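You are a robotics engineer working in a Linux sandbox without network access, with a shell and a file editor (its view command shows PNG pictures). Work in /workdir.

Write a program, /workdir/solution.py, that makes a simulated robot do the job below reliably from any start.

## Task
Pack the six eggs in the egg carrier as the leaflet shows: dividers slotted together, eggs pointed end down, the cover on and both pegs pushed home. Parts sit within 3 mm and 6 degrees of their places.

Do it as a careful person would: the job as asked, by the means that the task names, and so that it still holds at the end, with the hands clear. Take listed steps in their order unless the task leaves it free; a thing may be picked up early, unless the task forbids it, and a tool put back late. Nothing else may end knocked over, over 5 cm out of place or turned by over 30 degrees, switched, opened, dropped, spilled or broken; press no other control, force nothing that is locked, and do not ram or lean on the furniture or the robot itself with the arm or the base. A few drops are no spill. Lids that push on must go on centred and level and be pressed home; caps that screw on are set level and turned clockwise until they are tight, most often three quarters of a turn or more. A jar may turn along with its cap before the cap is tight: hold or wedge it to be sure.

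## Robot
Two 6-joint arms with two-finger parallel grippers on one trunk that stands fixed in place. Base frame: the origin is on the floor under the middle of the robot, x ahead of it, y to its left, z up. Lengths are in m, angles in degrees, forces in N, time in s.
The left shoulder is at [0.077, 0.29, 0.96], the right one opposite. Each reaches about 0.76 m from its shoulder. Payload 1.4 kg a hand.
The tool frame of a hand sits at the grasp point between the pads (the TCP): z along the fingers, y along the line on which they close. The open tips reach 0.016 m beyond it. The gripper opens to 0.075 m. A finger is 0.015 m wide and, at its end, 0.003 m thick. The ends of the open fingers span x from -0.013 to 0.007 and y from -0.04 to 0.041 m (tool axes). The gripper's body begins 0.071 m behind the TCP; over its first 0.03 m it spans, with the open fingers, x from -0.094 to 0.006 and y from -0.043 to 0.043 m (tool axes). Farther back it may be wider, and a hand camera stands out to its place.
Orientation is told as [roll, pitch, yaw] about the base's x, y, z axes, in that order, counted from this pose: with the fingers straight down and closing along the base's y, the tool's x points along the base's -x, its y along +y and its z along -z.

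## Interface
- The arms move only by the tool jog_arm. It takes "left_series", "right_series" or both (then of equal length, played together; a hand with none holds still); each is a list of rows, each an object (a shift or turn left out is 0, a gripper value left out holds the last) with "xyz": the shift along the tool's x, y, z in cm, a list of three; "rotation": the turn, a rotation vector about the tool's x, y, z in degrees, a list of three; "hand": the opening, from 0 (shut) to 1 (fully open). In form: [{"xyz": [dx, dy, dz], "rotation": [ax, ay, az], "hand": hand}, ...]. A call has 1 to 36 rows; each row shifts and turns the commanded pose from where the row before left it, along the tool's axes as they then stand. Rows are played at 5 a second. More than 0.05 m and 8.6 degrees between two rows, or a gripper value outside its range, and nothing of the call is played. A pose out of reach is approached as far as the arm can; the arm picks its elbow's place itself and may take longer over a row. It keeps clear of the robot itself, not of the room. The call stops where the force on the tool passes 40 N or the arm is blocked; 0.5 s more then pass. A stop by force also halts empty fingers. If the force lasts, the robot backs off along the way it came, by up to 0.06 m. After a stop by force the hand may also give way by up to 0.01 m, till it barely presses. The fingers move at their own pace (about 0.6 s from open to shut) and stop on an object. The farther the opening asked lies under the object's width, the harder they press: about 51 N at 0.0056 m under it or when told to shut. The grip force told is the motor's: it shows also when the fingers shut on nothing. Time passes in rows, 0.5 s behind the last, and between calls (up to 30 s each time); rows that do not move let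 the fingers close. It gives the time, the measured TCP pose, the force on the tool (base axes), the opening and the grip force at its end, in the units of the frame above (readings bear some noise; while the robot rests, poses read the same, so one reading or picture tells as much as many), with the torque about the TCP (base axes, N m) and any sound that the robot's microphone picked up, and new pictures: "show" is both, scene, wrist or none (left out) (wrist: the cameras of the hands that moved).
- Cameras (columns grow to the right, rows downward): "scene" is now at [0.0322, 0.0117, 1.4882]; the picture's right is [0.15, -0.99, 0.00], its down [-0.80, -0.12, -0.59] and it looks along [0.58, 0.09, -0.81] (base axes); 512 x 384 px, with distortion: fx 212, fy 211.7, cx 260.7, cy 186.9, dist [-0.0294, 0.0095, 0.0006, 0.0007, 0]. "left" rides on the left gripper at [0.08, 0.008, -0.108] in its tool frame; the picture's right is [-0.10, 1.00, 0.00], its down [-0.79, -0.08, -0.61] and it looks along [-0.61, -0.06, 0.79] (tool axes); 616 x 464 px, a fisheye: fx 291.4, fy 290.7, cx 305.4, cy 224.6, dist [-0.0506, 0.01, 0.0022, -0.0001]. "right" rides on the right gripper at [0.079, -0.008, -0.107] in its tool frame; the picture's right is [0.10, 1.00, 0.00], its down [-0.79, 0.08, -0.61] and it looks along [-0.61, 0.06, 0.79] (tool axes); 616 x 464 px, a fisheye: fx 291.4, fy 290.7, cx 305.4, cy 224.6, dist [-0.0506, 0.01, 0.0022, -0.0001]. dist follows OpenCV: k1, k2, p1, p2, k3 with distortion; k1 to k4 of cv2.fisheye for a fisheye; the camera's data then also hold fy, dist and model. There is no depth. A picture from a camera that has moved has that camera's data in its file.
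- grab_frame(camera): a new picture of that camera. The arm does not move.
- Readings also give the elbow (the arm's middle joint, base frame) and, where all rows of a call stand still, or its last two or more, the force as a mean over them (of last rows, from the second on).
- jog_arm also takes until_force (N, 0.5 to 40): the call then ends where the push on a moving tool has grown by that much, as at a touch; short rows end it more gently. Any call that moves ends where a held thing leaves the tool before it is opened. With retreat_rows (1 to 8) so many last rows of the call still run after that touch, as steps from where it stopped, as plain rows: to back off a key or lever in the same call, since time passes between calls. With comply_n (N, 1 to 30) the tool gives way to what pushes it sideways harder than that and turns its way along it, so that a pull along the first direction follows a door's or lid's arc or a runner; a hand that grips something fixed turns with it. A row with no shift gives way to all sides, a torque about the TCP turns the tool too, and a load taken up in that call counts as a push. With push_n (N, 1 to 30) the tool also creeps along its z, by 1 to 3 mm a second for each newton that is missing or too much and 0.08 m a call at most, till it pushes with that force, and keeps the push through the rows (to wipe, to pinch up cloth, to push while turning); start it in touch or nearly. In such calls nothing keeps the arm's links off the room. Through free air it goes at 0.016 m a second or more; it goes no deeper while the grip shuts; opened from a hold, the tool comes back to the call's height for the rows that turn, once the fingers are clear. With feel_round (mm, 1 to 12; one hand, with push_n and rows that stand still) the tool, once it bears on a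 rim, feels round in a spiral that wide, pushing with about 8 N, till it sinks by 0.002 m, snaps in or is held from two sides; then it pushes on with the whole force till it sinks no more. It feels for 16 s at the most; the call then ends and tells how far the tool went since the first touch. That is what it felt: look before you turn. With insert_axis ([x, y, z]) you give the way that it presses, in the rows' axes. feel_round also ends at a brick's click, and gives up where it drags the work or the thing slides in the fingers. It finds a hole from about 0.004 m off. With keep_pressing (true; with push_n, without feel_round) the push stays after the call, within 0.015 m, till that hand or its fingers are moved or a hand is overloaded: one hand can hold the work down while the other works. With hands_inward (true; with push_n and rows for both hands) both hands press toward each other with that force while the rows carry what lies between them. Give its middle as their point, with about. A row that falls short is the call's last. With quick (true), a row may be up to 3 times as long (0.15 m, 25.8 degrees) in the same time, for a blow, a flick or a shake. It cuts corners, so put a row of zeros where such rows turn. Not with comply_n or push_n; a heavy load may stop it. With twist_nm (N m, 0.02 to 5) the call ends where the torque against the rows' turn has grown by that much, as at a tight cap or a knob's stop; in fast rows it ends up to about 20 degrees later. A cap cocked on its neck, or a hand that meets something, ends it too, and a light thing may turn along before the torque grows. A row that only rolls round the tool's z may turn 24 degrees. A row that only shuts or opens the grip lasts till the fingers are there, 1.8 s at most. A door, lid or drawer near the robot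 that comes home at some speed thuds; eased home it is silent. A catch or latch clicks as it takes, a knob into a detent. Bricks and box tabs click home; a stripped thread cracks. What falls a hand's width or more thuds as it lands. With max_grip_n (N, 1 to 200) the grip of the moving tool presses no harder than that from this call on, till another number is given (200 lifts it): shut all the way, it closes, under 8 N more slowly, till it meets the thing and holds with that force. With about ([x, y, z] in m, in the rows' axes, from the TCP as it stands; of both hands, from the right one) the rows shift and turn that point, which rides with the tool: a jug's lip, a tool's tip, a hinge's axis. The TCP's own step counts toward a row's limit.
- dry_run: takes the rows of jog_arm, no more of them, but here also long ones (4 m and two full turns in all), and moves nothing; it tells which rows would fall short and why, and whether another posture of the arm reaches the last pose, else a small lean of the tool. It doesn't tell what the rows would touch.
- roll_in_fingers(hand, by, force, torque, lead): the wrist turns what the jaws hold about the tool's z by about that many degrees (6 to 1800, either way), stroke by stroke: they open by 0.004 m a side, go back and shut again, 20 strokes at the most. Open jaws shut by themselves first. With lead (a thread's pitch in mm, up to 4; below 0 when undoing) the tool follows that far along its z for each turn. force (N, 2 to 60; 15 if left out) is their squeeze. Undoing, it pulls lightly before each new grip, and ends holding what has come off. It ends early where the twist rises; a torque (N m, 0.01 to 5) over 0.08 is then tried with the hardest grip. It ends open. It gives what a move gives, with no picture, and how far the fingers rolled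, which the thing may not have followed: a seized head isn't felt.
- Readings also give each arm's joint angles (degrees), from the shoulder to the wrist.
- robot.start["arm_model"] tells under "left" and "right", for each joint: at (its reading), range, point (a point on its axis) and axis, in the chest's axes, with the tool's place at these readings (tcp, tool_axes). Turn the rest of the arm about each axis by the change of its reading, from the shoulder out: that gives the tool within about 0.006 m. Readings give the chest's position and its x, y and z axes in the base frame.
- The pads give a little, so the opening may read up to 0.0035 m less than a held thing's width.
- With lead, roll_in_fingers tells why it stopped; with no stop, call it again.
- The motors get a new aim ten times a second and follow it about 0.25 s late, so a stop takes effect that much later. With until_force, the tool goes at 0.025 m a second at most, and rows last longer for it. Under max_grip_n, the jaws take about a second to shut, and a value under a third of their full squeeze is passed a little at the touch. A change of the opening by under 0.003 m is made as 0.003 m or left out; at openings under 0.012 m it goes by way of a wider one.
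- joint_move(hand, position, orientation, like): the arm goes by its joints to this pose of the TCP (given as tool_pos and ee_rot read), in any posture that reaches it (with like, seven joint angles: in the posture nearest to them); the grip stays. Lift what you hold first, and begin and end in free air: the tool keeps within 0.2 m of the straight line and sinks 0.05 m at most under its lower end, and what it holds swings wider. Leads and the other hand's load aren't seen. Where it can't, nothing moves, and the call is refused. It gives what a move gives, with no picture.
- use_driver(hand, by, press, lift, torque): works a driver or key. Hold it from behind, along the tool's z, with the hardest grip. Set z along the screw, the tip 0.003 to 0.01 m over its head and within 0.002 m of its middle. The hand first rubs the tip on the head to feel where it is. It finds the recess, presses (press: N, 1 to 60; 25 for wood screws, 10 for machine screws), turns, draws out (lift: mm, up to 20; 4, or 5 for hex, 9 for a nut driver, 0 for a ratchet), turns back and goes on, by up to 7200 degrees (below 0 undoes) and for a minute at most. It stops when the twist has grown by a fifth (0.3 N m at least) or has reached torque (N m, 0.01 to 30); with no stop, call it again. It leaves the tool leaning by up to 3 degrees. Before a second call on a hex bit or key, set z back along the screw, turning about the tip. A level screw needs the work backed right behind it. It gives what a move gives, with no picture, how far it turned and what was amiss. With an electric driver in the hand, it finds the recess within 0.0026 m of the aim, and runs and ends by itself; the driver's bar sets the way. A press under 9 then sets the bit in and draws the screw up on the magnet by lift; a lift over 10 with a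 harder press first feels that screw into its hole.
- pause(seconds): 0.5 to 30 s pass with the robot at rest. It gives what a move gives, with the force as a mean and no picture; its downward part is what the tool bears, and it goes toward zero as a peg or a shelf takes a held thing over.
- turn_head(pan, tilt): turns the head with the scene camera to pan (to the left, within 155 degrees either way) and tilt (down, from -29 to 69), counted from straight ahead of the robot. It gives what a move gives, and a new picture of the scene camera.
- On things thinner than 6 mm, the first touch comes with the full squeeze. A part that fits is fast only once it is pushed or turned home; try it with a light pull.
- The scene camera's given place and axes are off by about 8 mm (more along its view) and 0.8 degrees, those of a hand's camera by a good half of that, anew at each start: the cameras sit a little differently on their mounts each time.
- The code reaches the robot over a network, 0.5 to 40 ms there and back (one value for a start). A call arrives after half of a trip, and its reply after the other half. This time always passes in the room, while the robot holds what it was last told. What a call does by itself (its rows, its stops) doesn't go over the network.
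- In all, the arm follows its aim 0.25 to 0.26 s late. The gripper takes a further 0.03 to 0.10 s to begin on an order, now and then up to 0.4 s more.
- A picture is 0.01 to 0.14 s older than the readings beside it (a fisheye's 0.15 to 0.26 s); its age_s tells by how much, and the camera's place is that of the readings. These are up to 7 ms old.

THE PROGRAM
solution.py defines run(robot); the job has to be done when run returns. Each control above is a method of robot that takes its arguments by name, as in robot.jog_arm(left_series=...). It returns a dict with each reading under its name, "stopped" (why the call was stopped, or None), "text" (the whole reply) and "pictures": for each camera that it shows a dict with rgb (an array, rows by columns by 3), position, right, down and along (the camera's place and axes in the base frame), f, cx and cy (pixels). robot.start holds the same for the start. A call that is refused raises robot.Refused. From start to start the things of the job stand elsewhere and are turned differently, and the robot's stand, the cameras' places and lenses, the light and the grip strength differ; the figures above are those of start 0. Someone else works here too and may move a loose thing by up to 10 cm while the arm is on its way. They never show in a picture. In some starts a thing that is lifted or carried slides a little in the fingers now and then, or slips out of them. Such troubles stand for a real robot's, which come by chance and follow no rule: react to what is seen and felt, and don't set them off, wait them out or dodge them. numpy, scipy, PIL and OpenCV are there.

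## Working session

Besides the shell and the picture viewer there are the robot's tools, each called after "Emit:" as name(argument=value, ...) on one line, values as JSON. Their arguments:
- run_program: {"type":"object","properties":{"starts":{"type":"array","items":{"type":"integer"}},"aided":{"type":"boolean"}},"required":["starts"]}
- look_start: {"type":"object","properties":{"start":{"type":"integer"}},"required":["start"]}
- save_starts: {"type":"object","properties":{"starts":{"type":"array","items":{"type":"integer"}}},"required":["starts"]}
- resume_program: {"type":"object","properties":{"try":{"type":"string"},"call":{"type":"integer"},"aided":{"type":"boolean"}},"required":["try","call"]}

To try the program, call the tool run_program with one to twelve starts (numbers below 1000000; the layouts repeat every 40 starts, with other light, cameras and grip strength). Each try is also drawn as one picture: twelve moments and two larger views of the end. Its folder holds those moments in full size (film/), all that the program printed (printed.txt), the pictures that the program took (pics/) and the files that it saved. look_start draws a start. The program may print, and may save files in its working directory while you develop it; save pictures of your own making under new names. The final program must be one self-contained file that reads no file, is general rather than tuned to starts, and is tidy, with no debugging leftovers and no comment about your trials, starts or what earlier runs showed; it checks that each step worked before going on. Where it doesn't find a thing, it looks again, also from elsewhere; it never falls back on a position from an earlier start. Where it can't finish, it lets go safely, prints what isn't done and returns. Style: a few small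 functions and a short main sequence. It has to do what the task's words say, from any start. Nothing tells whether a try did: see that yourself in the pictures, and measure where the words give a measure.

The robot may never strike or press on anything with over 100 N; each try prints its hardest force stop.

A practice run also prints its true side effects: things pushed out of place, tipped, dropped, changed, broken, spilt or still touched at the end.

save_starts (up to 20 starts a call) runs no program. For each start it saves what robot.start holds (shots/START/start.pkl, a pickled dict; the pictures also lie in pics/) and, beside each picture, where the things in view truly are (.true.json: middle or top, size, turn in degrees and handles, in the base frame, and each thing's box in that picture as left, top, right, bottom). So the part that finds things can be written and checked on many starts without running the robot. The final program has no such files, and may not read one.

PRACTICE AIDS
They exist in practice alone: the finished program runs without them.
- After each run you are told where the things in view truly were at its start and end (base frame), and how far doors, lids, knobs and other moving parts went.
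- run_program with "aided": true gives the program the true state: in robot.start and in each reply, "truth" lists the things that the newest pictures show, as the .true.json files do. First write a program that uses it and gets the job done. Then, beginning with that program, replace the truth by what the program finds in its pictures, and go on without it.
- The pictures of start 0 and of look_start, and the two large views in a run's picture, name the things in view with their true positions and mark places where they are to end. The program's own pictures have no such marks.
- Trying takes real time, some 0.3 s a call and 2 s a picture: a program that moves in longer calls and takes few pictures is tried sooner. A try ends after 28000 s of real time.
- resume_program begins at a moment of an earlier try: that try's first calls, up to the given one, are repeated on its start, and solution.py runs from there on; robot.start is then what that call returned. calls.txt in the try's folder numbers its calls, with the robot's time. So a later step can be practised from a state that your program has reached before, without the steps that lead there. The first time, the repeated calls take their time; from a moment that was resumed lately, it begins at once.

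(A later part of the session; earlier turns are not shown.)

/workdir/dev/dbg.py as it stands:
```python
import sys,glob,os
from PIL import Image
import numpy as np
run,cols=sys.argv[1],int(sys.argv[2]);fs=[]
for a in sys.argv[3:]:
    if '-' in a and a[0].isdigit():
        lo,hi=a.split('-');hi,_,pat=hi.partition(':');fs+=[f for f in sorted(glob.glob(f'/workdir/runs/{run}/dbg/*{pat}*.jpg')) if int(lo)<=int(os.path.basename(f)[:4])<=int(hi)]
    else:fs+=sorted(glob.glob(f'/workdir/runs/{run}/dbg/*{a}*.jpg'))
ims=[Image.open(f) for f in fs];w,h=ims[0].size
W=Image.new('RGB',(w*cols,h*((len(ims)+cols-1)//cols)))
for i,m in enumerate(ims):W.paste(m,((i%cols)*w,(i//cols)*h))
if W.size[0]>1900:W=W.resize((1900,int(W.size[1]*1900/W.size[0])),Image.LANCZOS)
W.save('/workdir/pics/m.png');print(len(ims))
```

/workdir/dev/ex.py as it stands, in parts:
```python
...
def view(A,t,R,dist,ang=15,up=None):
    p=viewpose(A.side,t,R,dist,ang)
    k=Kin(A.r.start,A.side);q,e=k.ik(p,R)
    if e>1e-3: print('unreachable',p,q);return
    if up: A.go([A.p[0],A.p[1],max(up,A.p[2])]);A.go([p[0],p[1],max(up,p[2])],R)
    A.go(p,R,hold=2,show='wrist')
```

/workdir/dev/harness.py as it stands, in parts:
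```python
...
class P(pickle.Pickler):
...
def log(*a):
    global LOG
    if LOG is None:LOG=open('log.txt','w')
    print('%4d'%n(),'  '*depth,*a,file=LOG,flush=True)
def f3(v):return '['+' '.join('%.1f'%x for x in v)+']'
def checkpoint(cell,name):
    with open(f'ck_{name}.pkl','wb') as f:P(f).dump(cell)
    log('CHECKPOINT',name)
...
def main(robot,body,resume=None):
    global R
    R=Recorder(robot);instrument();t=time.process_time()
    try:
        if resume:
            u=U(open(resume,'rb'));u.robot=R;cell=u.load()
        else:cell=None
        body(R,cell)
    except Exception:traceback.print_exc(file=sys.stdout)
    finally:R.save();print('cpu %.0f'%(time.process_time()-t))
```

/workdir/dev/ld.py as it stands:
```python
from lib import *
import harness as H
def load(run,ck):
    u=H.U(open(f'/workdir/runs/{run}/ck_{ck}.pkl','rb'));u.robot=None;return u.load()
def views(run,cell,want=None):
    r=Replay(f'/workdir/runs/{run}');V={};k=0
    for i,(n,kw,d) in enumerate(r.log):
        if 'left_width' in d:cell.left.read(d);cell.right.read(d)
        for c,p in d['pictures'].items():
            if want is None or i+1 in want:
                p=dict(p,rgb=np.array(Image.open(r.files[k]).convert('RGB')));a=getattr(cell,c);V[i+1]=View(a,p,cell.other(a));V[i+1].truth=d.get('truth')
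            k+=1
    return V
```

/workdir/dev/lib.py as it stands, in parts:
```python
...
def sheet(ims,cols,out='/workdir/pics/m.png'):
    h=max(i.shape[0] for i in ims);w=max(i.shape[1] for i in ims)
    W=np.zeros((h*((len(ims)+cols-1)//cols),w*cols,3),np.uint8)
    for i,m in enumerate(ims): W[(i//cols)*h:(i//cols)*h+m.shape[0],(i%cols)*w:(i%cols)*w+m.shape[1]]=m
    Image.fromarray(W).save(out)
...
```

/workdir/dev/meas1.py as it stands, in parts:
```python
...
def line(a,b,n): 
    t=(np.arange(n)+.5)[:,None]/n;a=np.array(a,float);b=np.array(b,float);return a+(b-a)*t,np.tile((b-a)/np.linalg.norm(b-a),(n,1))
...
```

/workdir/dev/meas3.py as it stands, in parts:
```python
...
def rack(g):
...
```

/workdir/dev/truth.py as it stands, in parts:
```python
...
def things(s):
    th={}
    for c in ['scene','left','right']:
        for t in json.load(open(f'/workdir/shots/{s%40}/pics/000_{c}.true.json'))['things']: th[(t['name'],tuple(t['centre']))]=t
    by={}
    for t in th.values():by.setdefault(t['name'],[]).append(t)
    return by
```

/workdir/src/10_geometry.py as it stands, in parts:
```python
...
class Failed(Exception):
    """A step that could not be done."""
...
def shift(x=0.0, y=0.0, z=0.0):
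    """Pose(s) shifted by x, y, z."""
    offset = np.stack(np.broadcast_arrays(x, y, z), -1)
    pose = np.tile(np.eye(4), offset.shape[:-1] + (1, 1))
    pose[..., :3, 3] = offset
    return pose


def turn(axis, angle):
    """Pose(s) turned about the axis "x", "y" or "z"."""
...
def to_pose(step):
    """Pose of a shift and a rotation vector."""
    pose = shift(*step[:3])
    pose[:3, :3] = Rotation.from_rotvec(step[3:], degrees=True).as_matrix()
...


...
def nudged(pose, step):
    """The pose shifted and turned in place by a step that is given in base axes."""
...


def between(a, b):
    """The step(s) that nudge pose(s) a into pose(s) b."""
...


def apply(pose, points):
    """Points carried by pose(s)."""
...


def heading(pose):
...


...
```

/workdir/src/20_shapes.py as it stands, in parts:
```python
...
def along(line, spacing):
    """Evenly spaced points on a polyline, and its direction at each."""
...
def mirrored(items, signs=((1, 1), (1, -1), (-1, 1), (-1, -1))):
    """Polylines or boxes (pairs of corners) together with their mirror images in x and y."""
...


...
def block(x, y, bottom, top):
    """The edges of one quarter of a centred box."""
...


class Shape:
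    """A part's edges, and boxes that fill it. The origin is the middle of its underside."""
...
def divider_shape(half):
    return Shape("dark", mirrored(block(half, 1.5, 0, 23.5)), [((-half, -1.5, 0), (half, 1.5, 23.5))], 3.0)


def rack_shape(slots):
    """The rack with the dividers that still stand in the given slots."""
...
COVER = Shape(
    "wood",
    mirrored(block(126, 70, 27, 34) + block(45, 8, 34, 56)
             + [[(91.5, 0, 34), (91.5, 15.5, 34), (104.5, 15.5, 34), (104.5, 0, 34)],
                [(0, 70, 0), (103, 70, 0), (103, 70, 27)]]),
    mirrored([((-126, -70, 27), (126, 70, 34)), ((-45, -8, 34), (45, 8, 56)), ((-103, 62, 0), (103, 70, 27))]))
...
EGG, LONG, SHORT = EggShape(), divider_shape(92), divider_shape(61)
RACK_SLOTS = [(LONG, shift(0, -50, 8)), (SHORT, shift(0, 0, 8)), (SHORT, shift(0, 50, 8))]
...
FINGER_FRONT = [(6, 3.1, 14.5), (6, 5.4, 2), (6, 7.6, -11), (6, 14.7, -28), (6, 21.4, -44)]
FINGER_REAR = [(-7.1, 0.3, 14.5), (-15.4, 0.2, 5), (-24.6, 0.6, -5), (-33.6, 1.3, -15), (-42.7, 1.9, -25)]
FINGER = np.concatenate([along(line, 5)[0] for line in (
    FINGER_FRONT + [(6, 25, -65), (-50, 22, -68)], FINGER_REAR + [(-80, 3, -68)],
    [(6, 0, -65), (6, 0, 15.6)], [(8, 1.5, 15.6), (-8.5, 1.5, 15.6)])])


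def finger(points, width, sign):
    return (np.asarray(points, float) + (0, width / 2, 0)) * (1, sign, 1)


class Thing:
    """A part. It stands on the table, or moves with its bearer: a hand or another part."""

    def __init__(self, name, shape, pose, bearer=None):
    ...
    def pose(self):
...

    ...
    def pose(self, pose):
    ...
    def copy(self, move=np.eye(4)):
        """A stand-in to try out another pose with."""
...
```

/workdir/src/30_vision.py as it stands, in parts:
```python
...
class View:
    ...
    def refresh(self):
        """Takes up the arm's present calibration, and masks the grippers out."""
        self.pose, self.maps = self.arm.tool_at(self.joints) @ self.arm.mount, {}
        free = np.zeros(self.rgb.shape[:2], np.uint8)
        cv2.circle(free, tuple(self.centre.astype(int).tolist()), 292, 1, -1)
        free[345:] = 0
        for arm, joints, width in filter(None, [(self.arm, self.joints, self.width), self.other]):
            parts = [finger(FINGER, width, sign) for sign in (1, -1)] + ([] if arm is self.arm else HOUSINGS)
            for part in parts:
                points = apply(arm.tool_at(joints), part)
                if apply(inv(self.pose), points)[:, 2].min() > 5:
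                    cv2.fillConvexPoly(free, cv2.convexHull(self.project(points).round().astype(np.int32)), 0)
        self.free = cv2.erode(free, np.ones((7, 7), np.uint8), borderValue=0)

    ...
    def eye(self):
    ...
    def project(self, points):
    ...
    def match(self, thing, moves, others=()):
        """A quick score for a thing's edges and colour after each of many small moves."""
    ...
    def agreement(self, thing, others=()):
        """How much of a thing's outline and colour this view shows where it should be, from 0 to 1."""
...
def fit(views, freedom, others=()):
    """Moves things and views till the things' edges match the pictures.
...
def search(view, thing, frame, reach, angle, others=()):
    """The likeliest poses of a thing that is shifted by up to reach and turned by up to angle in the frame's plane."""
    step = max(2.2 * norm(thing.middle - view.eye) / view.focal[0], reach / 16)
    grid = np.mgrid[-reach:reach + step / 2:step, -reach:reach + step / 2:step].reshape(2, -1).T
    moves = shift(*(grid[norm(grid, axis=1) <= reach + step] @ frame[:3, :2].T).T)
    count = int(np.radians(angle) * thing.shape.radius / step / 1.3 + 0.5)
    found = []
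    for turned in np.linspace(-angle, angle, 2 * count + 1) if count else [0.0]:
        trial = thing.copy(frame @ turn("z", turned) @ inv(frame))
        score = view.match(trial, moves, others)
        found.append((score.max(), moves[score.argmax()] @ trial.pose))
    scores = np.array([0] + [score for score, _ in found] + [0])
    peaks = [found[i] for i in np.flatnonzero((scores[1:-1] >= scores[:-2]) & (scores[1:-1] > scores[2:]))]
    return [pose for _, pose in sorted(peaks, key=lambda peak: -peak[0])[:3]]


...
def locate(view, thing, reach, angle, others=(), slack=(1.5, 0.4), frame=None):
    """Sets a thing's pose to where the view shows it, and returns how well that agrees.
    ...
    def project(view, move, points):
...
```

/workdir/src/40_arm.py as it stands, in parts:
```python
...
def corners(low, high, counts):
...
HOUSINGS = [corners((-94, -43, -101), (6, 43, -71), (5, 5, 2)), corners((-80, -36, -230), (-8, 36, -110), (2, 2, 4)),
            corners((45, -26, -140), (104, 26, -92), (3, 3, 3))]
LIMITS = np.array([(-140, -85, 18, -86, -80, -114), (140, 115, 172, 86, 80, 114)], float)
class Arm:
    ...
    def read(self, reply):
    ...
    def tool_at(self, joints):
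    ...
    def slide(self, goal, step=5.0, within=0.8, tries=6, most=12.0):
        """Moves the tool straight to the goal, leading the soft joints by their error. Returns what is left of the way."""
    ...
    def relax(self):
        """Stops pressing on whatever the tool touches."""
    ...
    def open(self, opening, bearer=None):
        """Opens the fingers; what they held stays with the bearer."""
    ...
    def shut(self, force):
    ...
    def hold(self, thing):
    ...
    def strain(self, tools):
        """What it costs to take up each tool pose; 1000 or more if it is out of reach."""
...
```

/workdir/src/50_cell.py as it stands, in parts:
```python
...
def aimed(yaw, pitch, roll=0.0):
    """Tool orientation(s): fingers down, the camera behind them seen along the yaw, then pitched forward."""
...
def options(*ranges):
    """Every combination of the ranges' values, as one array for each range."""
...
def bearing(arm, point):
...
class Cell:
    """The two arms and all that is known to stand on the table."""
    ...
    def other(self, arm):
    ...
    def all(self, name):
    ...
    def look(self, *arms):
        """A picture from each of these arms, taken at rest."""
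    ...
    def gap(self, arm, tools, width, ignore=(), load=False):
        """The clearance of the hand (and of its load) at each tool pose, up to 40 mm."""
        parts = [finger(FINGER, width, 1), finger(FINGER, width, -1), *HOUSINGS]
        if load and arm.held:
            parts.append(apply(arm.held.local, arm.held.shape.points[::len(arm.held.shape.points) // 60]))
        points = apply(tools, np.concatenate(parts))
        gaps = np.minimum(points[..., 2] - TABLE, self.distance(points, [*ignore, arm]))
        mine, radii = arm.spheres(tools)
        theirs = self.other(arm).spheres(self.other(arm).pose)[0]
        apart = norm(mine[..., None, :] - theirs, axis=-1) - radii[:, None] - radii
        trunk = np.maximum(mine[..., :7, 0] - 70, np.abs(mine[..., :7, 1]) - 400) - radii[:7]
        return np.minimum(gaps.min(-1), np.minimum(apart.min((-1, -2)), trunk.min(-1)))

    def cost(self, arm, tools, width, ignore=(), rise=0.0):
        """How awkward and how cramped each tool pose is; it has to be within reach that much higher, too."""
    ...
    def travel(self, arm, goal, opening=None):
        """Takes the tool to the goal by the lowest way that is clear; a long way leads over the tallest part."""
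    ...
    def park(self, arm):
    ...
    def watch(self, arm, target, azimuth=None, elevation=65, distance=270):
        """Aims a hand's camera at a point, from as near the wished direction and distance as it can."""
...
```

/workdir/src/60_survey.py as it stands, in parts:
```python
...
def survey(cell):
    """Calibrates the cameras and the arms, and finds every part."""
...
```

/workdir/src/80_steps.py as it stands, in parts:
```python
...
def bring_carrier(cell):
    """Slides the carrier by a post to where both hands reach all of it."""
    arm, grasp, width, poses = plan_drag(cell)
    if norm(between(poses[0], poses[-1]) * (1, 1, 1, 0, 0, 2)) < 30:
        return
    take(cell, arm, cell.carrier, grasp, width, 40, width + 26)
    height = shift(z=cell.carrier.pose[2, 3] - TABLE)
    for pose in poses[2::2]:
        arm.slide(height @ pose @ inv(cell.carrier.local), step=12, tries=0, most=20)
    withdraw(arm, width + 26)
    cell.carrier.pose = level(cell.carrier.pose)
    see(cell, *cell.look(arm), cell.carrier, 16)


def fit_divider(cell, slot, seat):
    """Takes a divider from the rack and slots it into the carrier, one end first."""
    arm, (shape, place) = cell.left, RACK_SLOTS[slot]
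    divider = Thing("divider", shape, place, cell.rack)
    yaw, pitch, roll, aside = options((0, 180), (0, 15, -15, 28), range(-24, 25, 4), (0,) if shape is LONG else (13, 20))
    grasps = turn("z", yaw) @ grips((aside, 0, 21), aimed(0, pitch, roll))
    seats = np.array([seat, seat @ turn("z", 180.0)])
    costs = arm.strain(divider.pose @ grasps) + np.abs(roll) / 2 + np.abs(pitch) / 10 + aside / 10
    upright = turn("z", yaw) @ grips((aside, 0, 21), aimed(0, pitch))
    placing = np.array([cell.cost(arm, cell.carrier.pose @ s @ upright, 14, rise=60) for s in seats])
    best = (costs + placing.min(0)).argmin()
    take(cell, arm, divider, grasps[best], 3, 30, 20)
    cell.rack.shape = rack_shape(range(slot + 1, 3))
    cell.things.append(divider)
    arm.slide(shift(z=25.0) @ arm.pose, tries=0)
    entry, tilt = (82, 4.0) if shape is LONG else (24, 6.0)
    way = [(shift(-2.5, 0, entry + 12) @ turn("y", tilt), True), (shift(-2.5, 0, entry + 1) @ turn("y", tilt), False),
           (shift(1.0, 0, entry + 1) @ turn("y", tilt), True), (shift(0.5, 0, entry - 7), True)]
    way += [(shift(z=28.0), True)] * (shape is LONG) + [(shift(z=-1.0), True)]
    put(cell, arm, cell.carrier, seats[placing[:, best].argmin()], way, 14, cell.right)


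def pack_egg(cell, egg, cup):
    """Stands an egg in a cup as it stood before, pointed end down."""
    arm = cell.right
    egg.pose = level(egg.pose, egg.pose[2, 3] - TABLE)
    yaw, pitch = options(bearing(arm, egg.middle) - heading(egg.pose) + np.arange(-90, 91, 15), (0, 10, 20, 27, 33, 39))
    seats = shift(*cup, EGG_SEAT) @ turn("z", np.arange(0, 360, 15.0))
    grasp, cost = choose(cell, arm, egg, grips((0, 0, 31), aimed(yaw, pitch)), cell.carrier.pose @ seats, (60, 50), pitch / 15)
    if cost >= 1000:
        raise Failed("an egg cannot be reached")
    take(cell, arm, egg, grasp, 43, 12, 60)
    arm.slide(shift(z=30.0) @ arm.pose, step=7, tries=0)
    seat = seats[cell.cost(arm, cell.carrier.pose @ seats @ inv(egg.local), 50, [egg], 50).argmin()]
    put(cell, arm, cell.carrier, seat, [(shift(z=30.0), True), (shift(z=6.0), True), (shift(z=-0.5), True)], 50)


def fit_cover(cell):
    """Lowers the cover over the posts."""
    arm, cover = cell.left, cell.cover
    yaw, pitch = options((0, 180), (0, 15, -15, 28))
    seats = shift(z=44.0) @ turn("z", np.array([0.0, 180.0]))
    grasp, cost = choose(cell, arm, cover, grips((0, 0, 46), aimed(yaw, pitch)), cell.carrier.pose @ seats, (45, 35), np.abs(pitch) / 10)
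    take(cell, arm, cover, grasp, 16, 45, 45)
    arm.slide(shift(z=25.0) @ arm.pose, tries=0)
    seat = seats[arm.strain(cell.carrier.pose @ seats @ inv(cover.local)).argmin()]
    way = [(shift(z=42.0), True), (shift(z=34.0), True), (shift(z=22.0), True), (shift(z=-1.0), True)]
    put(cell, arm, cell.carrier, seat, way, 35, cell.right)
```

```bash
cd /workdir; ls runs/011_start22 runs/011_start22/pics; cat > /tmp/a.py <<'E'
import sys;sys.path.insert(0,'/workdir/dev')
from ld import *
cell=load('010_start22','near');V=views('011_start22',cell);ims=[]
for i,(n,v) in enumerate(V.items()):
    a,q,w=v.other;T=a.tool_at(q);s=3.2
    # orthographic re-projection on the plane facing the camera
    A,Z=np.meshgrid(np.arange(-110,110,1/s),np.arange(-150,30,1/s))
    if i<2:P=np.stack([A-20,0*A+np.sign(apply(inv(T),v.eye[None])[0,1])*w/2,Z],-1)
    else:P=np.stack([0*A+(-94 if i<4 else 6),A,Z],-1)
    uv=v.project(P@T[:3,:3].T+T[:3,3]).astype(np.float32)
    im=np.clip(cv2.remap((255*np.clip(v.rgb/130,0,1)**.6).astype(np.float32),uv,None,cv2.INTER_LINEAR),0,255).astype(np.uint8)
    for g in range(-100,101,20):
        cv2.line(im,(int((g+110)*s),0),(int((g+110)*s),999),(255,0,0) if g==(20 if i<2 else 0) else (0,160,255),1)
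    for g in range(-140,30,20):cv2.line(im,(0,int((g+150)*s)),(999,int((g+150)*s)),(255,0,0) if g==0 else (0,160,255),1)
    print(apply(inv(T),v.eye[None]),w);ims.append(im)
sheet(ims,3)
E
python3 /tmp/a.py
```

```text
runs/011_start22:
calls.txt
film
film.png
log.txt
pics
printed.txt
rec.pkl
solution.py

runs/011_start22/pics:
105_left.json
105_left.png
110_right.json
110_right.png
113_right.json
113_right.png
117_right.json
117_right.png
120_right.json
120_right.png
125_right.json
125_right.png
[[ -39.02 -282.11  -40.43]] 0.1
[[ -40.33 -281.54  -40.86]] 49.6
[[-281.72   36.64  -42.41]] 0.0
[[-281.92   37.33  -41.87]] 50.5
[[274.93 -40.73 -65.82]] 50.5
```

View /workdir/pics/m.png

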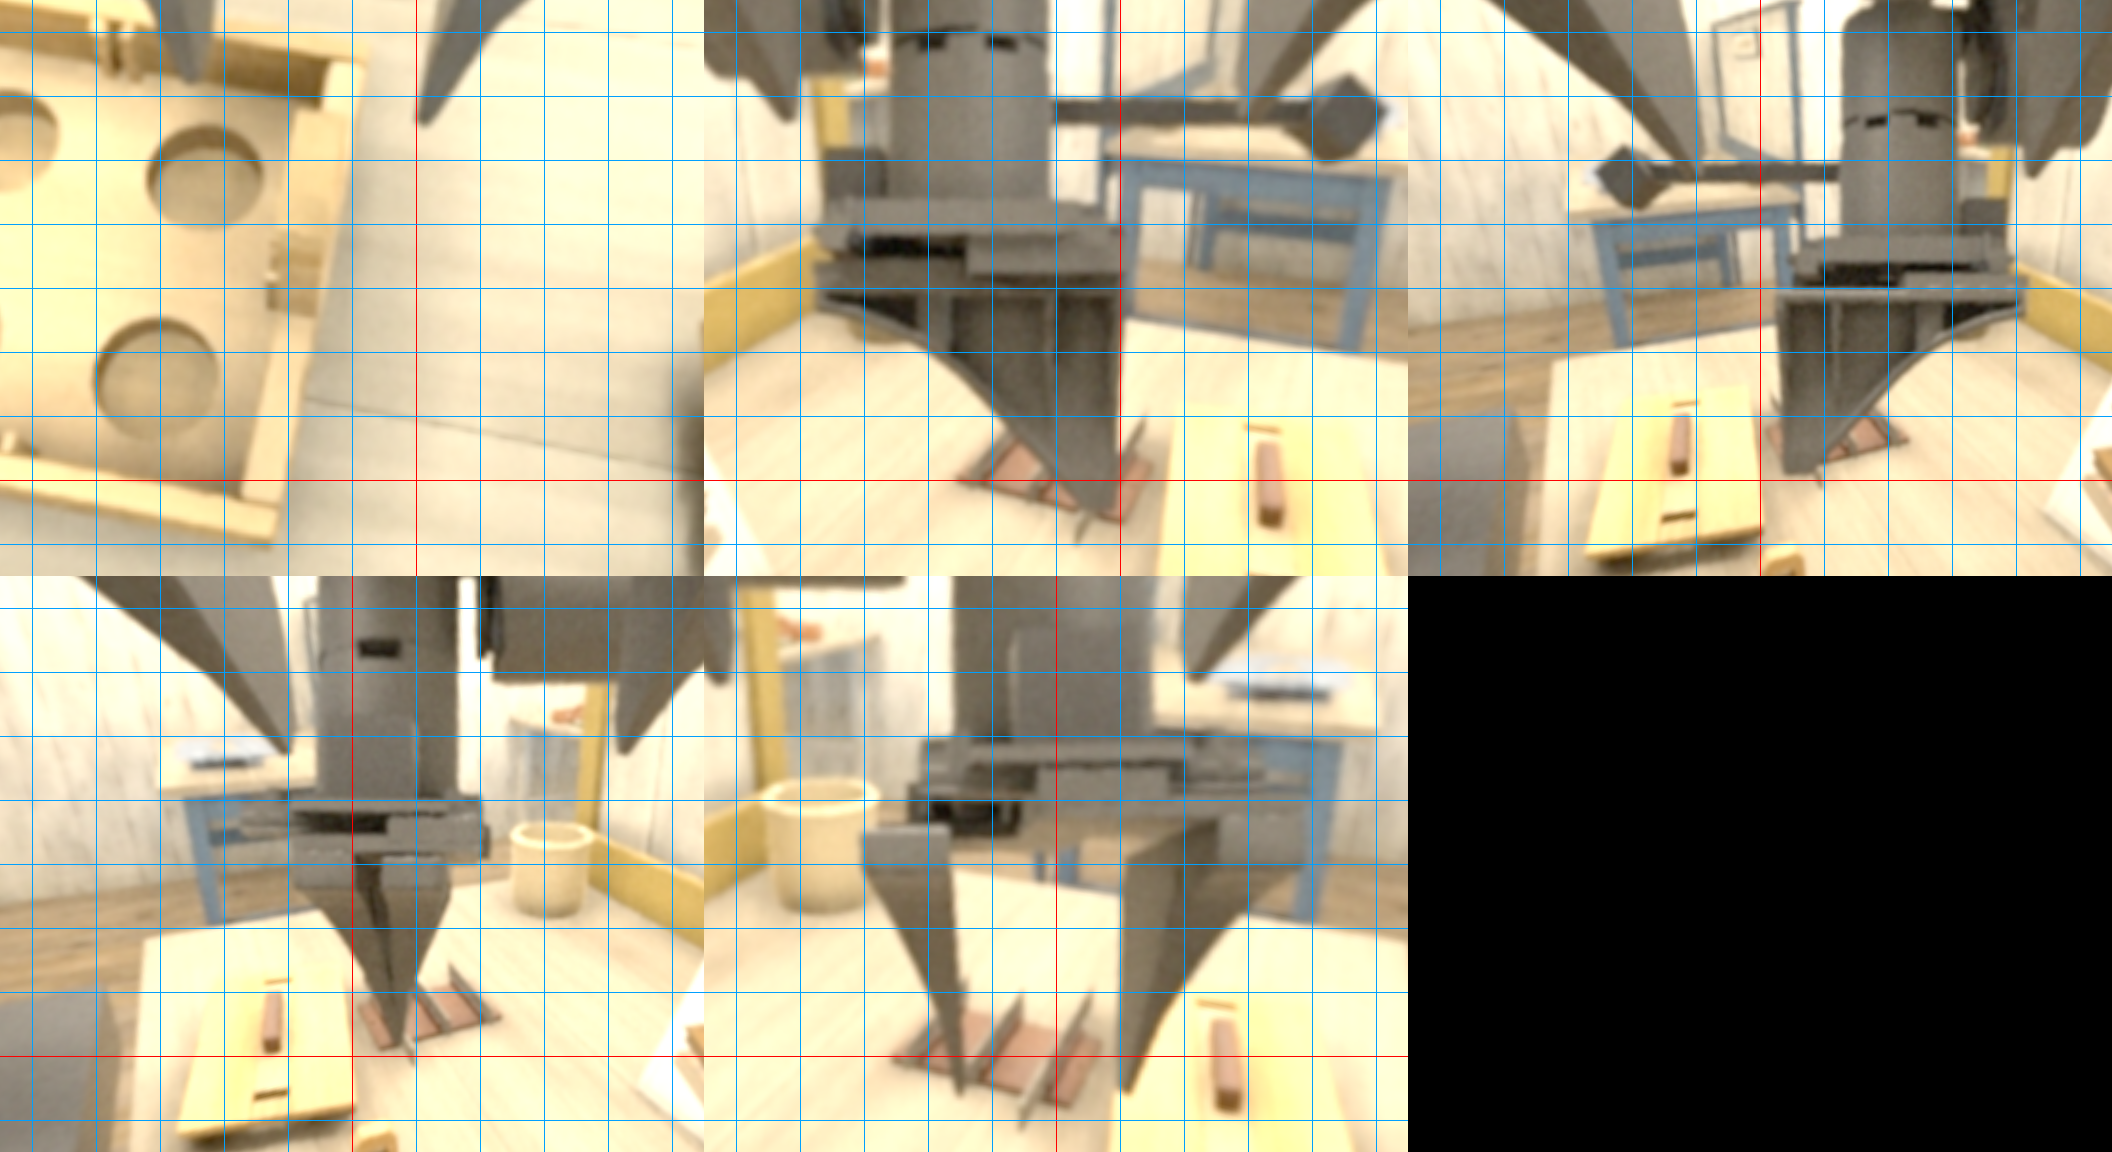

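```bash
cd /workdir
python3 - <<'E'
import re
def sub(f,a,b):
    s=open(f).read();assert s.count(a)==1,(f,a,s.count(a));open(f,'w').write(s.replace(a,b))
sub('src/20_shapes.py','''FINGER = np.concatenate([along(line, 5)[0] for line in (
    FINGER_FRONT + [(6, 25, -65), (-50, 22, -68)], FINGER_REAR + [(-80, 3, -68)],
    [(6, 0, -65), (6, 0, 15.6)], [(8, 1.5, 15.6), (-8.5, 1.5, 15.6)])])
''','''BLADE = np.concatenate([along(line, 5)[0] for line in (
    FINGER_FRONT + [(6, 26, -56), (-72, 26, -56)], FINGER_REAR + [(-72, 2, -56)], [(6, 0, -56), (6, 0, 15.6)],
    [(8, 1.5, 15.6), (-8.5, 1.5, 15.6)], [(-7.1, 3, 14.5), (-24.6, 6.5, -5), (-42.7, 13.5, -25)])])
HEEL = np.concatenate([along(line, 7)[0] for line in (
    [(-42.7, 2, -25), (-55, 2, -37), (-70, 2, -44), (-93, 2, -48.5), (-93, 26, -48.5), (-93, 26, -70)],
    [(-42.7, 13.5, -25), (-55, 19, -37), (-70, 22, -44), (-93, 26, -48.5)], [(-60, 26, -70), (6, 26, -70)])])
''')
sub('src/20_shapes.py','''def finger(points, width, sign):
    return (np.asarray(points, float) + (0, width / 2, 0)) * (1, sign, 1)
''','''def finger(points, width, sign):
    return (np.asarray(points, float) + (0, width / 2, 0)) * (1, sign, 1)


def fingers(width):
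    return [finger(part, width, sign) for part in (BLADE, HEEL) for sign in (1, -1)]
''')
sub('src/20_shapes.py','''    return Shape("dark", mirrored(block(half, 1.5, 0, 23.5)), [((-half, -1.5, 0), (half, 1.5, 23.5))], 3.0)''',
'''    ends = [[(half, 1.5, z), (half, 1.5, 23.5 - z)] for z in (1.5, 3)]
    return Shape("dark", mirrored(block(half, 1.5, 0, 23.5) + ends), [((-half, -1.5, 0), (half, 1.5, 23.5))])''')
sub('src/30_vision.py','''            parts = [finger(FINGER, width, sign) for sign in (1, -1)] + ([] if arm is self.arm else HOUSINGS)
            for part in parts:''','''            for part in fingers(width) + ([] if arm is self.arm else HOUSINGS):''')
sub('src/30_vision.py','''        score = view.match(trial, moves, others)
''','''        score = view.match(trial, moves, others) * (1 - 0.03 * norm(moves[:, :3, 3], axis=1) / reach)
''')
sub('src/50_cell.py','''[finger(FINGER, width, 1), finger(FINGER, width, -1), *HOUSINGS]''','''fingers(width) + HOUSINGS''')
sub('src/40_arm.py','corners((45, -26, -140), (104, 26, -92), (3, 3, 3))','corners((58, -22, -126), (95, 22, -92), (3, 3, 3))')
E
cat > src/70_handling.py <<'E'


# ---------------------------------------------------------------- picking and putting

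PAD = np.array([-2.0, 0.0, 8.0])


class Lost(Failed):
    """A thing is not where it was believed to be."""

    def __init__(self, thing):
        super().__init__(f"the {thing.name} is not where it was")
        self.thing = thing.original


def grips(point, orientations):
    """Tool poses that put the middle of the pads on a point."""
    return shift(*point) @ orientations @ shift(*-PAD)


def see(cell, view, thing, reach, least=0.5):
    """Updates a thing's pose from a view. What a hand holds can only slide and turn between the pads."""
    start = thing.pose
    if isinstance(thing.bearer, Arm):
        plane = thing.bearer.pose @ shift(*PAD) @ turn("x", 90.0)
        score = locate(view, thing, reach, reach, cell.things, (0.4, 0.4), plane)
    else:
        score = locate(view, thing, reach, 30 * reach / thing.shape.radius, cell.things)
    if score < least:
        thing.pose = start
        raise Lost(thing)


def choose(cell, arm, thing, grasps, goals, openings, penalty=0.0):
    """The cheapest grasp (relative to the thing) that also serves to put it at one of the goals, and its cost."""
    costs = cell.cost(arm, thing.pose @ grasps, openings[0], [thing], 35) + penalty
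    for i in np.flatnonzero(costs < 1000):
        costs[i] += cell.cost(arm, goals @ grasps[i], openings[1], [thing], 50).min()
    return grasps[costs.argmin()], costs.min()


def take(cell, arm, thing, grasp, widths, force, opening):
    """Closes the fingers on a thing, guided by the hand's camera; they have to end up between the two widths apart."""
    landmark = thing.bearer or thing

    def above(lift):
        tool = thing.pose @ grasp
        return nudged(tool, np.r_[(0, 0, lift / 2) - tool[:3, 2] * lift / 2, 0, 0, 0])

    cell.park(cell.other(arm))
    cell.travel(arm, above(50.0), opening)
    see(cell, *cell.look(arm), landmark, 22)
    for lift in (22.0, 0.0, 0.0, 0.0):
        arm.slide(above(lift), within=0.6 + lift / 20)
        see(cell, *cell.look(arm), landmark, 6, 0.35)
        if norm(between(np.eye(4), inv(above(0.0)) @ arm.pose)[:3] * (0.5, 1, 0.5)) < 0.9:
            break
    arm.shut(force)
    if not widths[0] < arm.width < widths[1]:
        withdraw(arm, opening)
        raise Lost(thing)
    arm.hold(thing)
    thing.local = shift(y=-apply(thing.local @ grasp, PAD[None])[0, 1]) @ thing.local
    thing.local = squared(thing.local) if thing.shape is not EGG else thing.local


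def squared(local):
    """A flat-sided thing's pose in the hand once the pads have turned it parallel to them."""
    axes = np.concatenate([local[:3, :3].T, -local[:3, :3].T])
    axis = axes[axes[:, 1].argmax()]
    twist = Rotation.align_vectors([(0, 1, 0)], [axis])[0].as_rotvec(degrees=True)
    return shift(*PAD) @ to_pose(np.r_[0, 0, 0, twist]) @ shift(*-PAD) @ local


def withdraw(arm, opening, bearer=None, lift=45.0):
    """Lets go and lifts the hand clear."""
    arm.relax()
    arm.open(opening, bearer)
    arm.slide(shift(z=lift) @ arm.pose, step=7, tries=0)


def inspect(cell, arm, base, observer, reach):
    """Sees where the base stands and how the held thing sits; the observer's camera adds a view from the side."""
    held, views = arm.held, cell.look(*filter(None, (arm, observer)))
    first, second = (held, base) if held.shape is COVER else (base, held)
    see(cell, views[0], first, reach)
    freedom = {base: (base.pose, np.array([2, 2, 2, 0.5, 0.5, 1])), held: (arm.pose, np.full(6, reach / 16))}
    if observer:
        twin = first.copy()
        locate(views[1], twin, 10, 2, cell.things, (2.5, 0.7))
        views[1].pose = first.pose @ inv(twin.pose) @ views[1].pose
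        freedom[views[1]] = base.pose, np.repeat([2, 0.5], 3)
    if reach > 5 or views[-1].agreement(second, cell.things) < 0.45:
        see(cell, views[-1], second, reach, 0.35)
    fit(views, freedom, cell.things)


def put(cell, arm, base, seat, way, opening, observer=None):
    """Seats the held thing. The seat is relative to the base, and the way to it is a list of offsets from the seat."""
    thing = arm.held

    def tool_for(offset):
        return base.pose @ seat @ offset @ inv(thing.local)

    cell.travel(arm, shift(z=15.0) @ tool_for(way[0]))
    if observer:
        cell.watch(observer, thing.middle - (0, 0, 30), None, 35, 250)
    for _ in range(4):
        inspect(cell, arm, base, observer, 16)
        for done, offset in enumerate(way):
            arm.slide(tool_for(offset), step=4, within=0.6, most=8)
            inspect(cell, arm, base, observer, 5)
            error = between(arm.pose, tool_for(offset))
            if error[2] < -3.5 or norm(error[3:]) > 3.5:
                break
        else:
            return withdraw(arm, opening, base)
        arm.relax()
        for offset in way[:max(done, 1)][::-1]:
            arm.slide(tool_for(offset), tries=0)
    raise Failed(f"the {thing.name} does not go into its place")
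E
python3 - <<'E'
s=open('/workdir/src/80_steps.py').read()
a=s.index('def fit_divider');b=s.index('def pack_egg')
s=s[:a]+'''def fit_divider(cell, slot, seat):
    """Takes a divider from the rack and slots it into the carrier."""
    arm, (shape, place) = cell.left, RACK_SLOTS[slot]
    divider = Thing("divider", shape, place, cell.rack)
    yaw, pitch, roll, aside = options((0, 180), (0, 10, 20), range(-26, 27, 2), (0,) if shape is LONG else (14, -14))
    grasps = turn("z", yaw) @ grips((aside, 0, 22), aimed(0, pitch, roll))
    seats = np.array([seat, seat @ turn("z", 180.0)])
    costs = arm.strain(divider.pose @ grasps) + np.abs(roll) / 2 + np.abs(pitch) / 10
    upright = turn("z", yaw) @ grips((aside, 0, 22), aimed(0, pitch))
    placing = np.array([cell.cost(arm, cell.carrier.pose @ s @ upright, 14, rise=60) for s in seats])
    best = (costs + placing.min(0)).argmin()
    take(cell, arm, divider, grasps[best], (0.8, 10), 8 if roll[best] else 30, 20)
    cell.rack.shape = rack_shape(range(slot + 1, 3))
    cell.things.append(divider)
    arm.slide(arm.pose @ shift(z=-12.0), step=3, tries=8, within=2, most=30)
    arm.shut(30)
    seat = seats[placing[:, best].argmin()]
    if shape is LONG:
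        across = np.sign(np.sin(2 * np.radians(heading(cell.carrier.pose) - bearing(cell.right, cell.carrier.middle))))
        way = [shift(z=z) @ turn("z", across * swing) for z, swing in ((45, 35), (29, 15), (29, 0), (-1.5, 0))]
    else:
        way = [shift(x, 0, z) @ turn("y", tilt) for x, z, tilt in ((-2.5, 36, 6), (-2.5, 25.5, 6), (0.7, 25.5, 6), (0.5, 17, 0), (0, -1.5, 0))]
    put(cell, arm, cell.carrier, seat, way, 14, cell.right)


'''+s[b:]
s=s.replace("take(cell, arm, cell.carrier, grasp, width, 40, width + 26)","take(cell, arm, cell.carrier, grasp, (width - 4, width + 2), 40, width + 26)")
s=s.replace("take(cell, arm, egg, grasp, 43, 12, 60)","take(cell, arm, egg, grasp, (38, 46), 12, 60)")
s=s.replace("[(shift(z=30.0), True), (shift(z=6.0), True), (shift(z=-0.5), True)]","shift(z=np.array([30, 8, -0.5]))")
s=s.replace("take(cell, arm, cover, grasp, 16, 45, 45)","take(cell, arm, cover, grasp, (12, 18), 45, 45)")
s=s.replace("[(shift(z=42.0), True), (shift(z=34.0), True), (shift(z=22.0), True), (shift(z=-1.0), True)]","shift(z=np.array([42, 34, 22, -1.0]))")
open('/workdir/src/80_steps.py','w').write(s)
E
cat > dev/job.py <<'E'
import lib,harness as H
from lib import *
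def body(robot,cell):
    if cell is None:
        cell=Cell(robot);lib.survey(cell)
        for t in cell.things:H.log(t.name,H.f3(t.pose[:3,3]),'%.0f'%heading(t.pose))
        H.checkpoint(cell,'survey')
        lib.bring_carrier(cell);H.checkpoint(cell,'near')
    for slot,seat in enumerate((shift(z=20.),shift(31,0,20)@turn('z',90.),shift(-31,0,20)@turn('z',90.))):
        if len(cell.all('divider'))<=slot:lib.fit_divider(cell,slot,seat);H.checkpoint(cell,'div%d'%slot)
    for arm in cell.arms:cell.park(arm)
E
cat > dev/mk.sh <<'E'
#!/bin/bash
# mk.sh [run ck]
R=None; [ -n "$1" ] && R="'/workdir/runs/$1/ck_$2.pkl'" && grep "CHECKPOINT $2" /workdir/runs/$1/log.txt
cat > /workdir/solution.py <<F
import sys;sys.path.insert(0,'/workdir/dev')
def run(robot):
    import harness,job
    harness.main(robot,job.body,$R)
F
E
chmod +x dev/mk.sh; dev/mk.sh; python3 -c "
import sys;sys.path.insert(0,'dev');import lib;print(len(lib.BLADE),len(lib.HEEL))"
```

```text
81 30
```

Emit:
run_program(starts=[0,22,37], aided=true)

```text
start 0: the program ran to its end; ended at 332 s after 350 calls; force stops 0; side effects: market long is still touched; picture: runs/012_start0/film.png
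truly, at the start (base frame, m): egg carrier middle [0.507, 0.103, 0.791], turned 50.0 degrees; long divider middle [0.56, 0.39, 0.76], turned -90.0 degrees; short divider middle [0.61, 0.39, 0.76], turned -90.0 degrees; short divider middle [0.66, 0.39, 0.76], turned -90.0 degrees; brown egg middle [0.397, -0.125, 0.774], turned -90.0 degrees; brown egg middle [0.472, -0.125, 0.774], turned -90.0 degrees; brown egg middle [0.397, -0.2, 0.774], turned -90.0 degrees; brown egg middle [0.472, -0.2, 0.774], turned -90.0 degrees; brown egg middle [0.397, -0.275, 0.774], turned -90.0 degrees; brown egg middle [0.472, -0.275, 0.774], turned -90.0 degrees; carrier cover middle [0.416, 0.412, 0.768], turned -94.0 degrees; locking peg middle [0.74, -0.022, 0.75], turned -47.0 degrees; locking peg middle [0.579, -0.261, 0.75], turned -110.0 degrees
truly, at the end (base frame, m): egg carrier middle [0.4, 0.033, 0.791], turned 89.0 degrees; long divider middle [0.38, 0.032, 0.819], turned 82.0 degrees; short divider middle [0.61, 0.39, 0.76], turned -90.0 degrees; short divider middle [0.66, 0.39, 0.76], turned -90.0 degrees; brown egg middle [0.397, -0.125, 0.774], turned -90.0 degrees; brown egg middle [0.472, -0.125, 0.774], turned -90.0 degrees; brown egg middle [0.397, -0.2, 0.774], turned -90.0 degrees; brown egg middle [0.472, -0.2, 0.774], turned -90.0 degrees; brown egg middle [0.397, -0.275, 0.774], turned -90.0 degrees; brown egg middle [0.472, -0.275, 0.774], turned -90.0 degrees; carrier cover middle [0.416, 0.412, 0.768], turned -94.0 degrees; locking peg middle [0.74, -0.022, 0.75], turned -47.0 degrees; locking peg middle [0.579, -0.261, 0.75], turned -110.0 degrees
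Traceback (most recent call last):
  File "/workdir/dev/harness.py", line 69, in main
    body(R,cell)
    ~~~~^^^^^^^^
  File "/workdir/dev/job.py", line 10, in body
    if len(cell.all('divider'))<=slot:lib.fit_divider(cell,slot,seat);H.checkpoint(cell,'div%d'%slot)
                                      ~~~~~~~~~~~~~~~^^^^^^^^^^^^^^^^
  File "/workdir/dev/harness.py", line 31, in w
    try:r=fn(*a,**k)
          ~~^^^^^^^^
  File "<string>", line 1168, in fit_divider
  File "/workdir/dev/harness.py", line 31, in w
    try:r=fn(*a,**k)
          ~~^^^^^^^^
  File "<string>", line 1096, in put
lib.Failed: the divider does not go into its place
cpu 31

start 22: the program ran to its end; ended at 385 s after 392 calls; force stops 0; side effects: none; picture: runs/012_start22/film.png
truly, at the start (base frame, m): egg carrier middle [0.358, 0.151, 0.791], turned -139.0 degrees; long divider middle [0.41, 0.44, 0.76], turned -90.0 degrees; short divider middle [0.46, 0.44, 0.76], turned -90.0 degrees; short divider middle [0.51, 0.44, 0.76], turned -90.0 degrees; brown egg middle [0.247, -0.075, 0.774], turned -90.0 degrees; brown egg middle [0.419, -0.053, 0.768], turned 170.0 degrees; brown egg middle [0.247, -0.15, 0.774], turned -90.0 degrees; brown egg middle [0.322, -0.15, 0.774], turned -90.0 degrees; brown egg middle [0.247, -0.225, 0.774], turned -90.0 degrees; brown egg middle [0.322, -0.225, 0.774], turned -90.0 degrees; carrier cover middle [0.293, 0.431, 0.768], turned 80.0 degrees; locking peg middle [0.505, -0.024, 0.75], turned -166.0 degrees; locking peg middle [0.411, -0.219, 0.75], turned 103.0 degrees; leaflet middle [0.708, 0.038, 0.873], turned -84.0 degrees
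truly, at the end (base frame, m): egg carrier middle [0.329, 0.091, 0.791], turned -89.0 degrees; long divider middle [0.329, 0.091, 0.772], turned 91.0 degrees; short divider middle [0.328, 0.122, 0.772], turned -180.0 degrees; short divider middle [0.33, 0.06, 0.772], turned 1.0 degrees; brown egg middle [0.247, -0.075, 0.774], turned -90.0 degrees; brown egg middle [0.419, -0.053, 0.768], turned 170.0 degrees; brown egg middle [0.247, -0.15, 0.774], turned -90.0 degrees; brown egg middle [0.322, -0.15, 0.774], turned -90.0 degrees; brown egg middle [0.247, -0.225, 0.774], turned -90.0 degrees; brown egg middle [0.322, -0.225, 0.774], turned -90.0 degrees; carrier cover middle [0.293, 0.431, 0.768], turned 80.0 degrees; locking peg middle [0.505, -0.024, 0.75], turned -166.0 degrees; locking peg middle [0.411, -0.219, 0.75], turned 103.0 degrees
cpu 30

start 37: the program ran to its end; ended at 65 s after 40 calls; force stops 0; side effects: none; picture: runs/012_start37/film.png
truly, at the start (base frame, m): egg carrier middle [0.542, 0.169, 0.791], turned 7.0 degrees; long divider middle [0.56, 0.44, 0.76], turned -90.0 degrees; short divider middle [0.61, 0.44, 0.76], turned -90.0 degrees; short divider middle [0.66, 0.44, 0.76], turned -90.0 degrees; brown egg middle [0.397, -0.075, 0.774], turned -90.0 degrees; brown egg middle [0.472, -0.075, 0.774], turned -90.0 degrees; brown egg middle [0.397, -0.15, 0.774], turned -90.0 degrees; brown egg middle [0.472, -0.15, 0.774], turned -90.0 degrees; brown egg middle [0.397, -0.225, 0.774], turned -90.0 degrees; brown egg middle [0.472, -0.225, 0.774], turned -90.0 degrees; carrier cover middle [0.426, 0.483, 0.768], turned -100.0 degrees; locking peg middle [0.651, 0.027, 0.75], turned -79.0 degrees; locking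 peg middle [0.622, -0.169, 0.75], turned -35.0 degrees
truly, at the end (base frame, m): egg carrier middle [0.542, 0.169, 0.791], turned 7.0 degrees; long divider middle [0.56, 0.44, 0.76], turned -90.0 degrees; short divider middle [0.61, 0.44, 0.76], turned -90.0 degrees; short divider middle [0.66, 0.44, 0.76], turned -90.0 degrees; brown egg middle [0.397, -0.075, 0.774], turned -90.0 degrees; brown egg middle [0.472, -0.075, 0.774], turned -90.0 degrees; brown egg middle [0.397, -0.15, 0.774], turned -90.0 degrees; brown egg middle [0.472, -0.15, 0.774], turned -90.0 degrees; brown egg middle [0.397, -0.225, 0.774], turned -90.0 degrees; brown egg middle [0.472, -0.225, 0.774], turned -90.0 degrees; carrier cover middle [0.426, 0.483, 0.768], turned -100.0 degrees; locking peg middle [0.651, 0.027, 0.75], turned -79.0 degrees; locking peg middle [0.622, -0.169, 0.75], turned -35.0 degrees; leaflet middle [0.805, 0.094, 0.873], turned -91.0 degrees
Traceback (most recent call last):
  File "/workdir/dev/harness.py", line 69, in main
    body(R,cell)
    ~~~~^^^^^^^^
  File "/workdir/dev/job.py", line 8, in body
    lib.bring_carrier(cell);H.checkpoint(cell,'near')
    ~~~~~~~~~~~~~~~~~^^^^^^
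  File "/workdir/dev/harness.py", line 31, in w
    try:r=fn(*a,**k)
          ~~^^^^^^^^
  File "<string>", line 1134, in bring_carrier
  File "<string>", line 1128, in plan_drag
lib.Failed: the carrier cannot be brought within reach
cpu 25
```

```bash
cd /workdir; sed -i 's/except Exception:traceback.print_exc(file=sys.stdout)/except Exception as e:traceback.print_exc(file=LOG);print("EXC",repr(e))/' dev/harness.py; grep -v slide runs/012_start0/log.txt | sed -n '26,60p' | cut -c1-150; echo; grep -A12 '39  carrier' runs/012_start37/log.txt; grep -E 'in base|CHECK|shut' runs/012_start22/log.txt; python3 dev/dbg.py 012_start0 3 130-200
```

```text
  40  egg [395.8 -131.6 748.5] 0
  40  peg [744.9 -20.9 738.4] 132
  40  peg [579.7 -265.1 739.2] 69
  40  CHECKPOINT survey
  40  BRING_CARRIER
  40    TAKE carrier
  41      travel l [260.0 420.0 990.0] q [ 29.  -9. 110.  69.  -5. -29.]
  42      travel r [434.7 16.0 885.2] q [38. 35. 82. 36.  6.  5.]
  44      see r carrier 0.89 moved [-0.7 3.7 0.4 0.5 0.2 0.1]
  52      see r carrier 0.89 moved [0.2 0.2 0.5 -0.0 -0.1 -0.1]
  63      see r carrier 0.83 moved [0.3 -0.2 -0.0 -0.0 -0.0 0.1]
  64      shut r 28.1
  89    see r carrier 0.87 moved [0.4 1.7 0.3 0.5 0.3 -0.5]
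  89  CHECKPOINT near
  89  FIT_DIVIDER
  89    TAKE divider
  90      travel r [260.0 -320.0 990.0] q [ -6. -14. 114.  71.   2.   1.]
  91      travel l [564.2 394.8 828.0] q [  6.  61.  47.  70.  -0. -96.]
  93      see l rack 0.71 moved [-3.2 0.2 2.0 0.3 -0.5 -0.0]
 102      see l rack 0.67 moved [-0.4 -0.6 0.5 0.2 0.0 0.1]
 112      see l rack 0.66 moved [-0.7 1.4 0.1 0.1 0.6 0.1]
 121      see l rack 0.66 moved [-0.4 0.7 0.2 0.2 0.3 0.1]
 126      see l rack 0.62 moved [0.1 0.2 0.4 0.4 0.5 0.1]
 127      shut l 1.6
 133    shut l 1.6
 133    PUT carrier
 135      travel l [401.6 31.7 851.5] q [-37.  31.  94.  54.   0. 114.]
 136      travel r [248.9 -83.8 943.0] q [ 49. -30. 147.  14.  -1.  -6.]
 139        see l carrier 0.80 moved [-0.9 -3.8 1.4 -0.6 0.0 0.2]
 139        see r divider 0.67 moved [-0.8 -3.4 -1.0 1.4 -0.3 0.3]
 139      => in base [-5.9 31.5 81.1 -1.4 -1.9 -11.4] grip [0.7 -0.0 32.2]
 172        see l carrier 0.82 moved [0.3 0.6 0.2 0.1 -0.0 0.1]
 172      => in base [-0.4 27.6 63.0 0.4 -0.0 -9.5] grip [0.8 0.1 32.2]
 194        see l carrier 0.81 moved [-0.3 -0.5 0.1 0.0 -0.0 -0.1]
 194        see r divider 0.76 moved [0.3 1.7 -0.2 0.2 -0.0 -0.0]

  39  CHECKPOINT survey
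  59      shut l 9.9
  82  CHECKPOINT near
 107      shut l 1.6
 112    shut l 1.6
 118      => in base [1.1 0.6 81.1 -0.3 1.2 35.6] grip [2.2 -0.2 30.5]
 129      => in base [-0.4 0.5 64.6 0.2 0.0 34.7] grip [2.4 -0.2 30.5]
 148      => in base [0.7 -0.1 50.0 0.0 -0.3 15.2] grip [2.1 -0.3 30.6]
 161      => in base [-0.4 0.5 49.1 -0.4 0.2 -0.2] grip [2.0 -0.2 30.5]
 178      => in base [-0.8 -0.4 20.9 -0.3 0.2 -0.0] grip [2.0 -0.2 30.5]
 187  CHECKPOINT div0
 209      shut l 1.8
 215    shut l 1.8
 220      => in base [28.4 -3.4 74.0 -3.6 5.3 90.8] grip [12.3 -0.1 26.6]
 228      => in base [31.9 -2.5 56.6 -4.8 4.8 90.0] grip [12.4 -0.1 26.5]
 234      => in base [30.8 -2.2 45.3 -4.6 4.7 89.7] grip [12.4 -0.1 26.4]
 242      => in base [30.9 1.0 45.5 -4.7 4.6 89.9] grip [12.5 -0.1 26.3]
 249      => in base [30.3 0.2 36.9 -0.1 -0.2 90.1] grip [12.6 -0.1 26.3]
 263      => in base [30.8 1.0 20.8 0.5 0.2 89.7] grip [12.8 -0.2 26.3]
 272  CHECKPOINT div1
 317      shut l 1.8
 324    shut l 1.8
 329      => in base [-30.5 0.4 72.8 3.2 4.0 -90.0] grip [15.1 -0.3 27.1]
 337      => in base [-31.5 2.6 55.2 4.7 5.1 -90.0] grip [15.1 -0.2 27.0]
 349      => in base [-31.8 3.4 45.7 4.8 4.9 -89.8] grip [15.2 -0.3 26.8]
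 356      => in base [-32.1 0.8 46.5 5.0 4.7 -89.9] grip [15.5 -0.3 26.6]
 367      => in base [-30.5 0.4 37.5 -0.1 0.7 -90.3] grip [15.2 -0.3 26.8]
 381      => in base [-30.4 1.0 20.9 -0.0 -0.1 -90.1] grip [15.4 -0.2 27.1]
 390  CHECKPOINT div2
5
```

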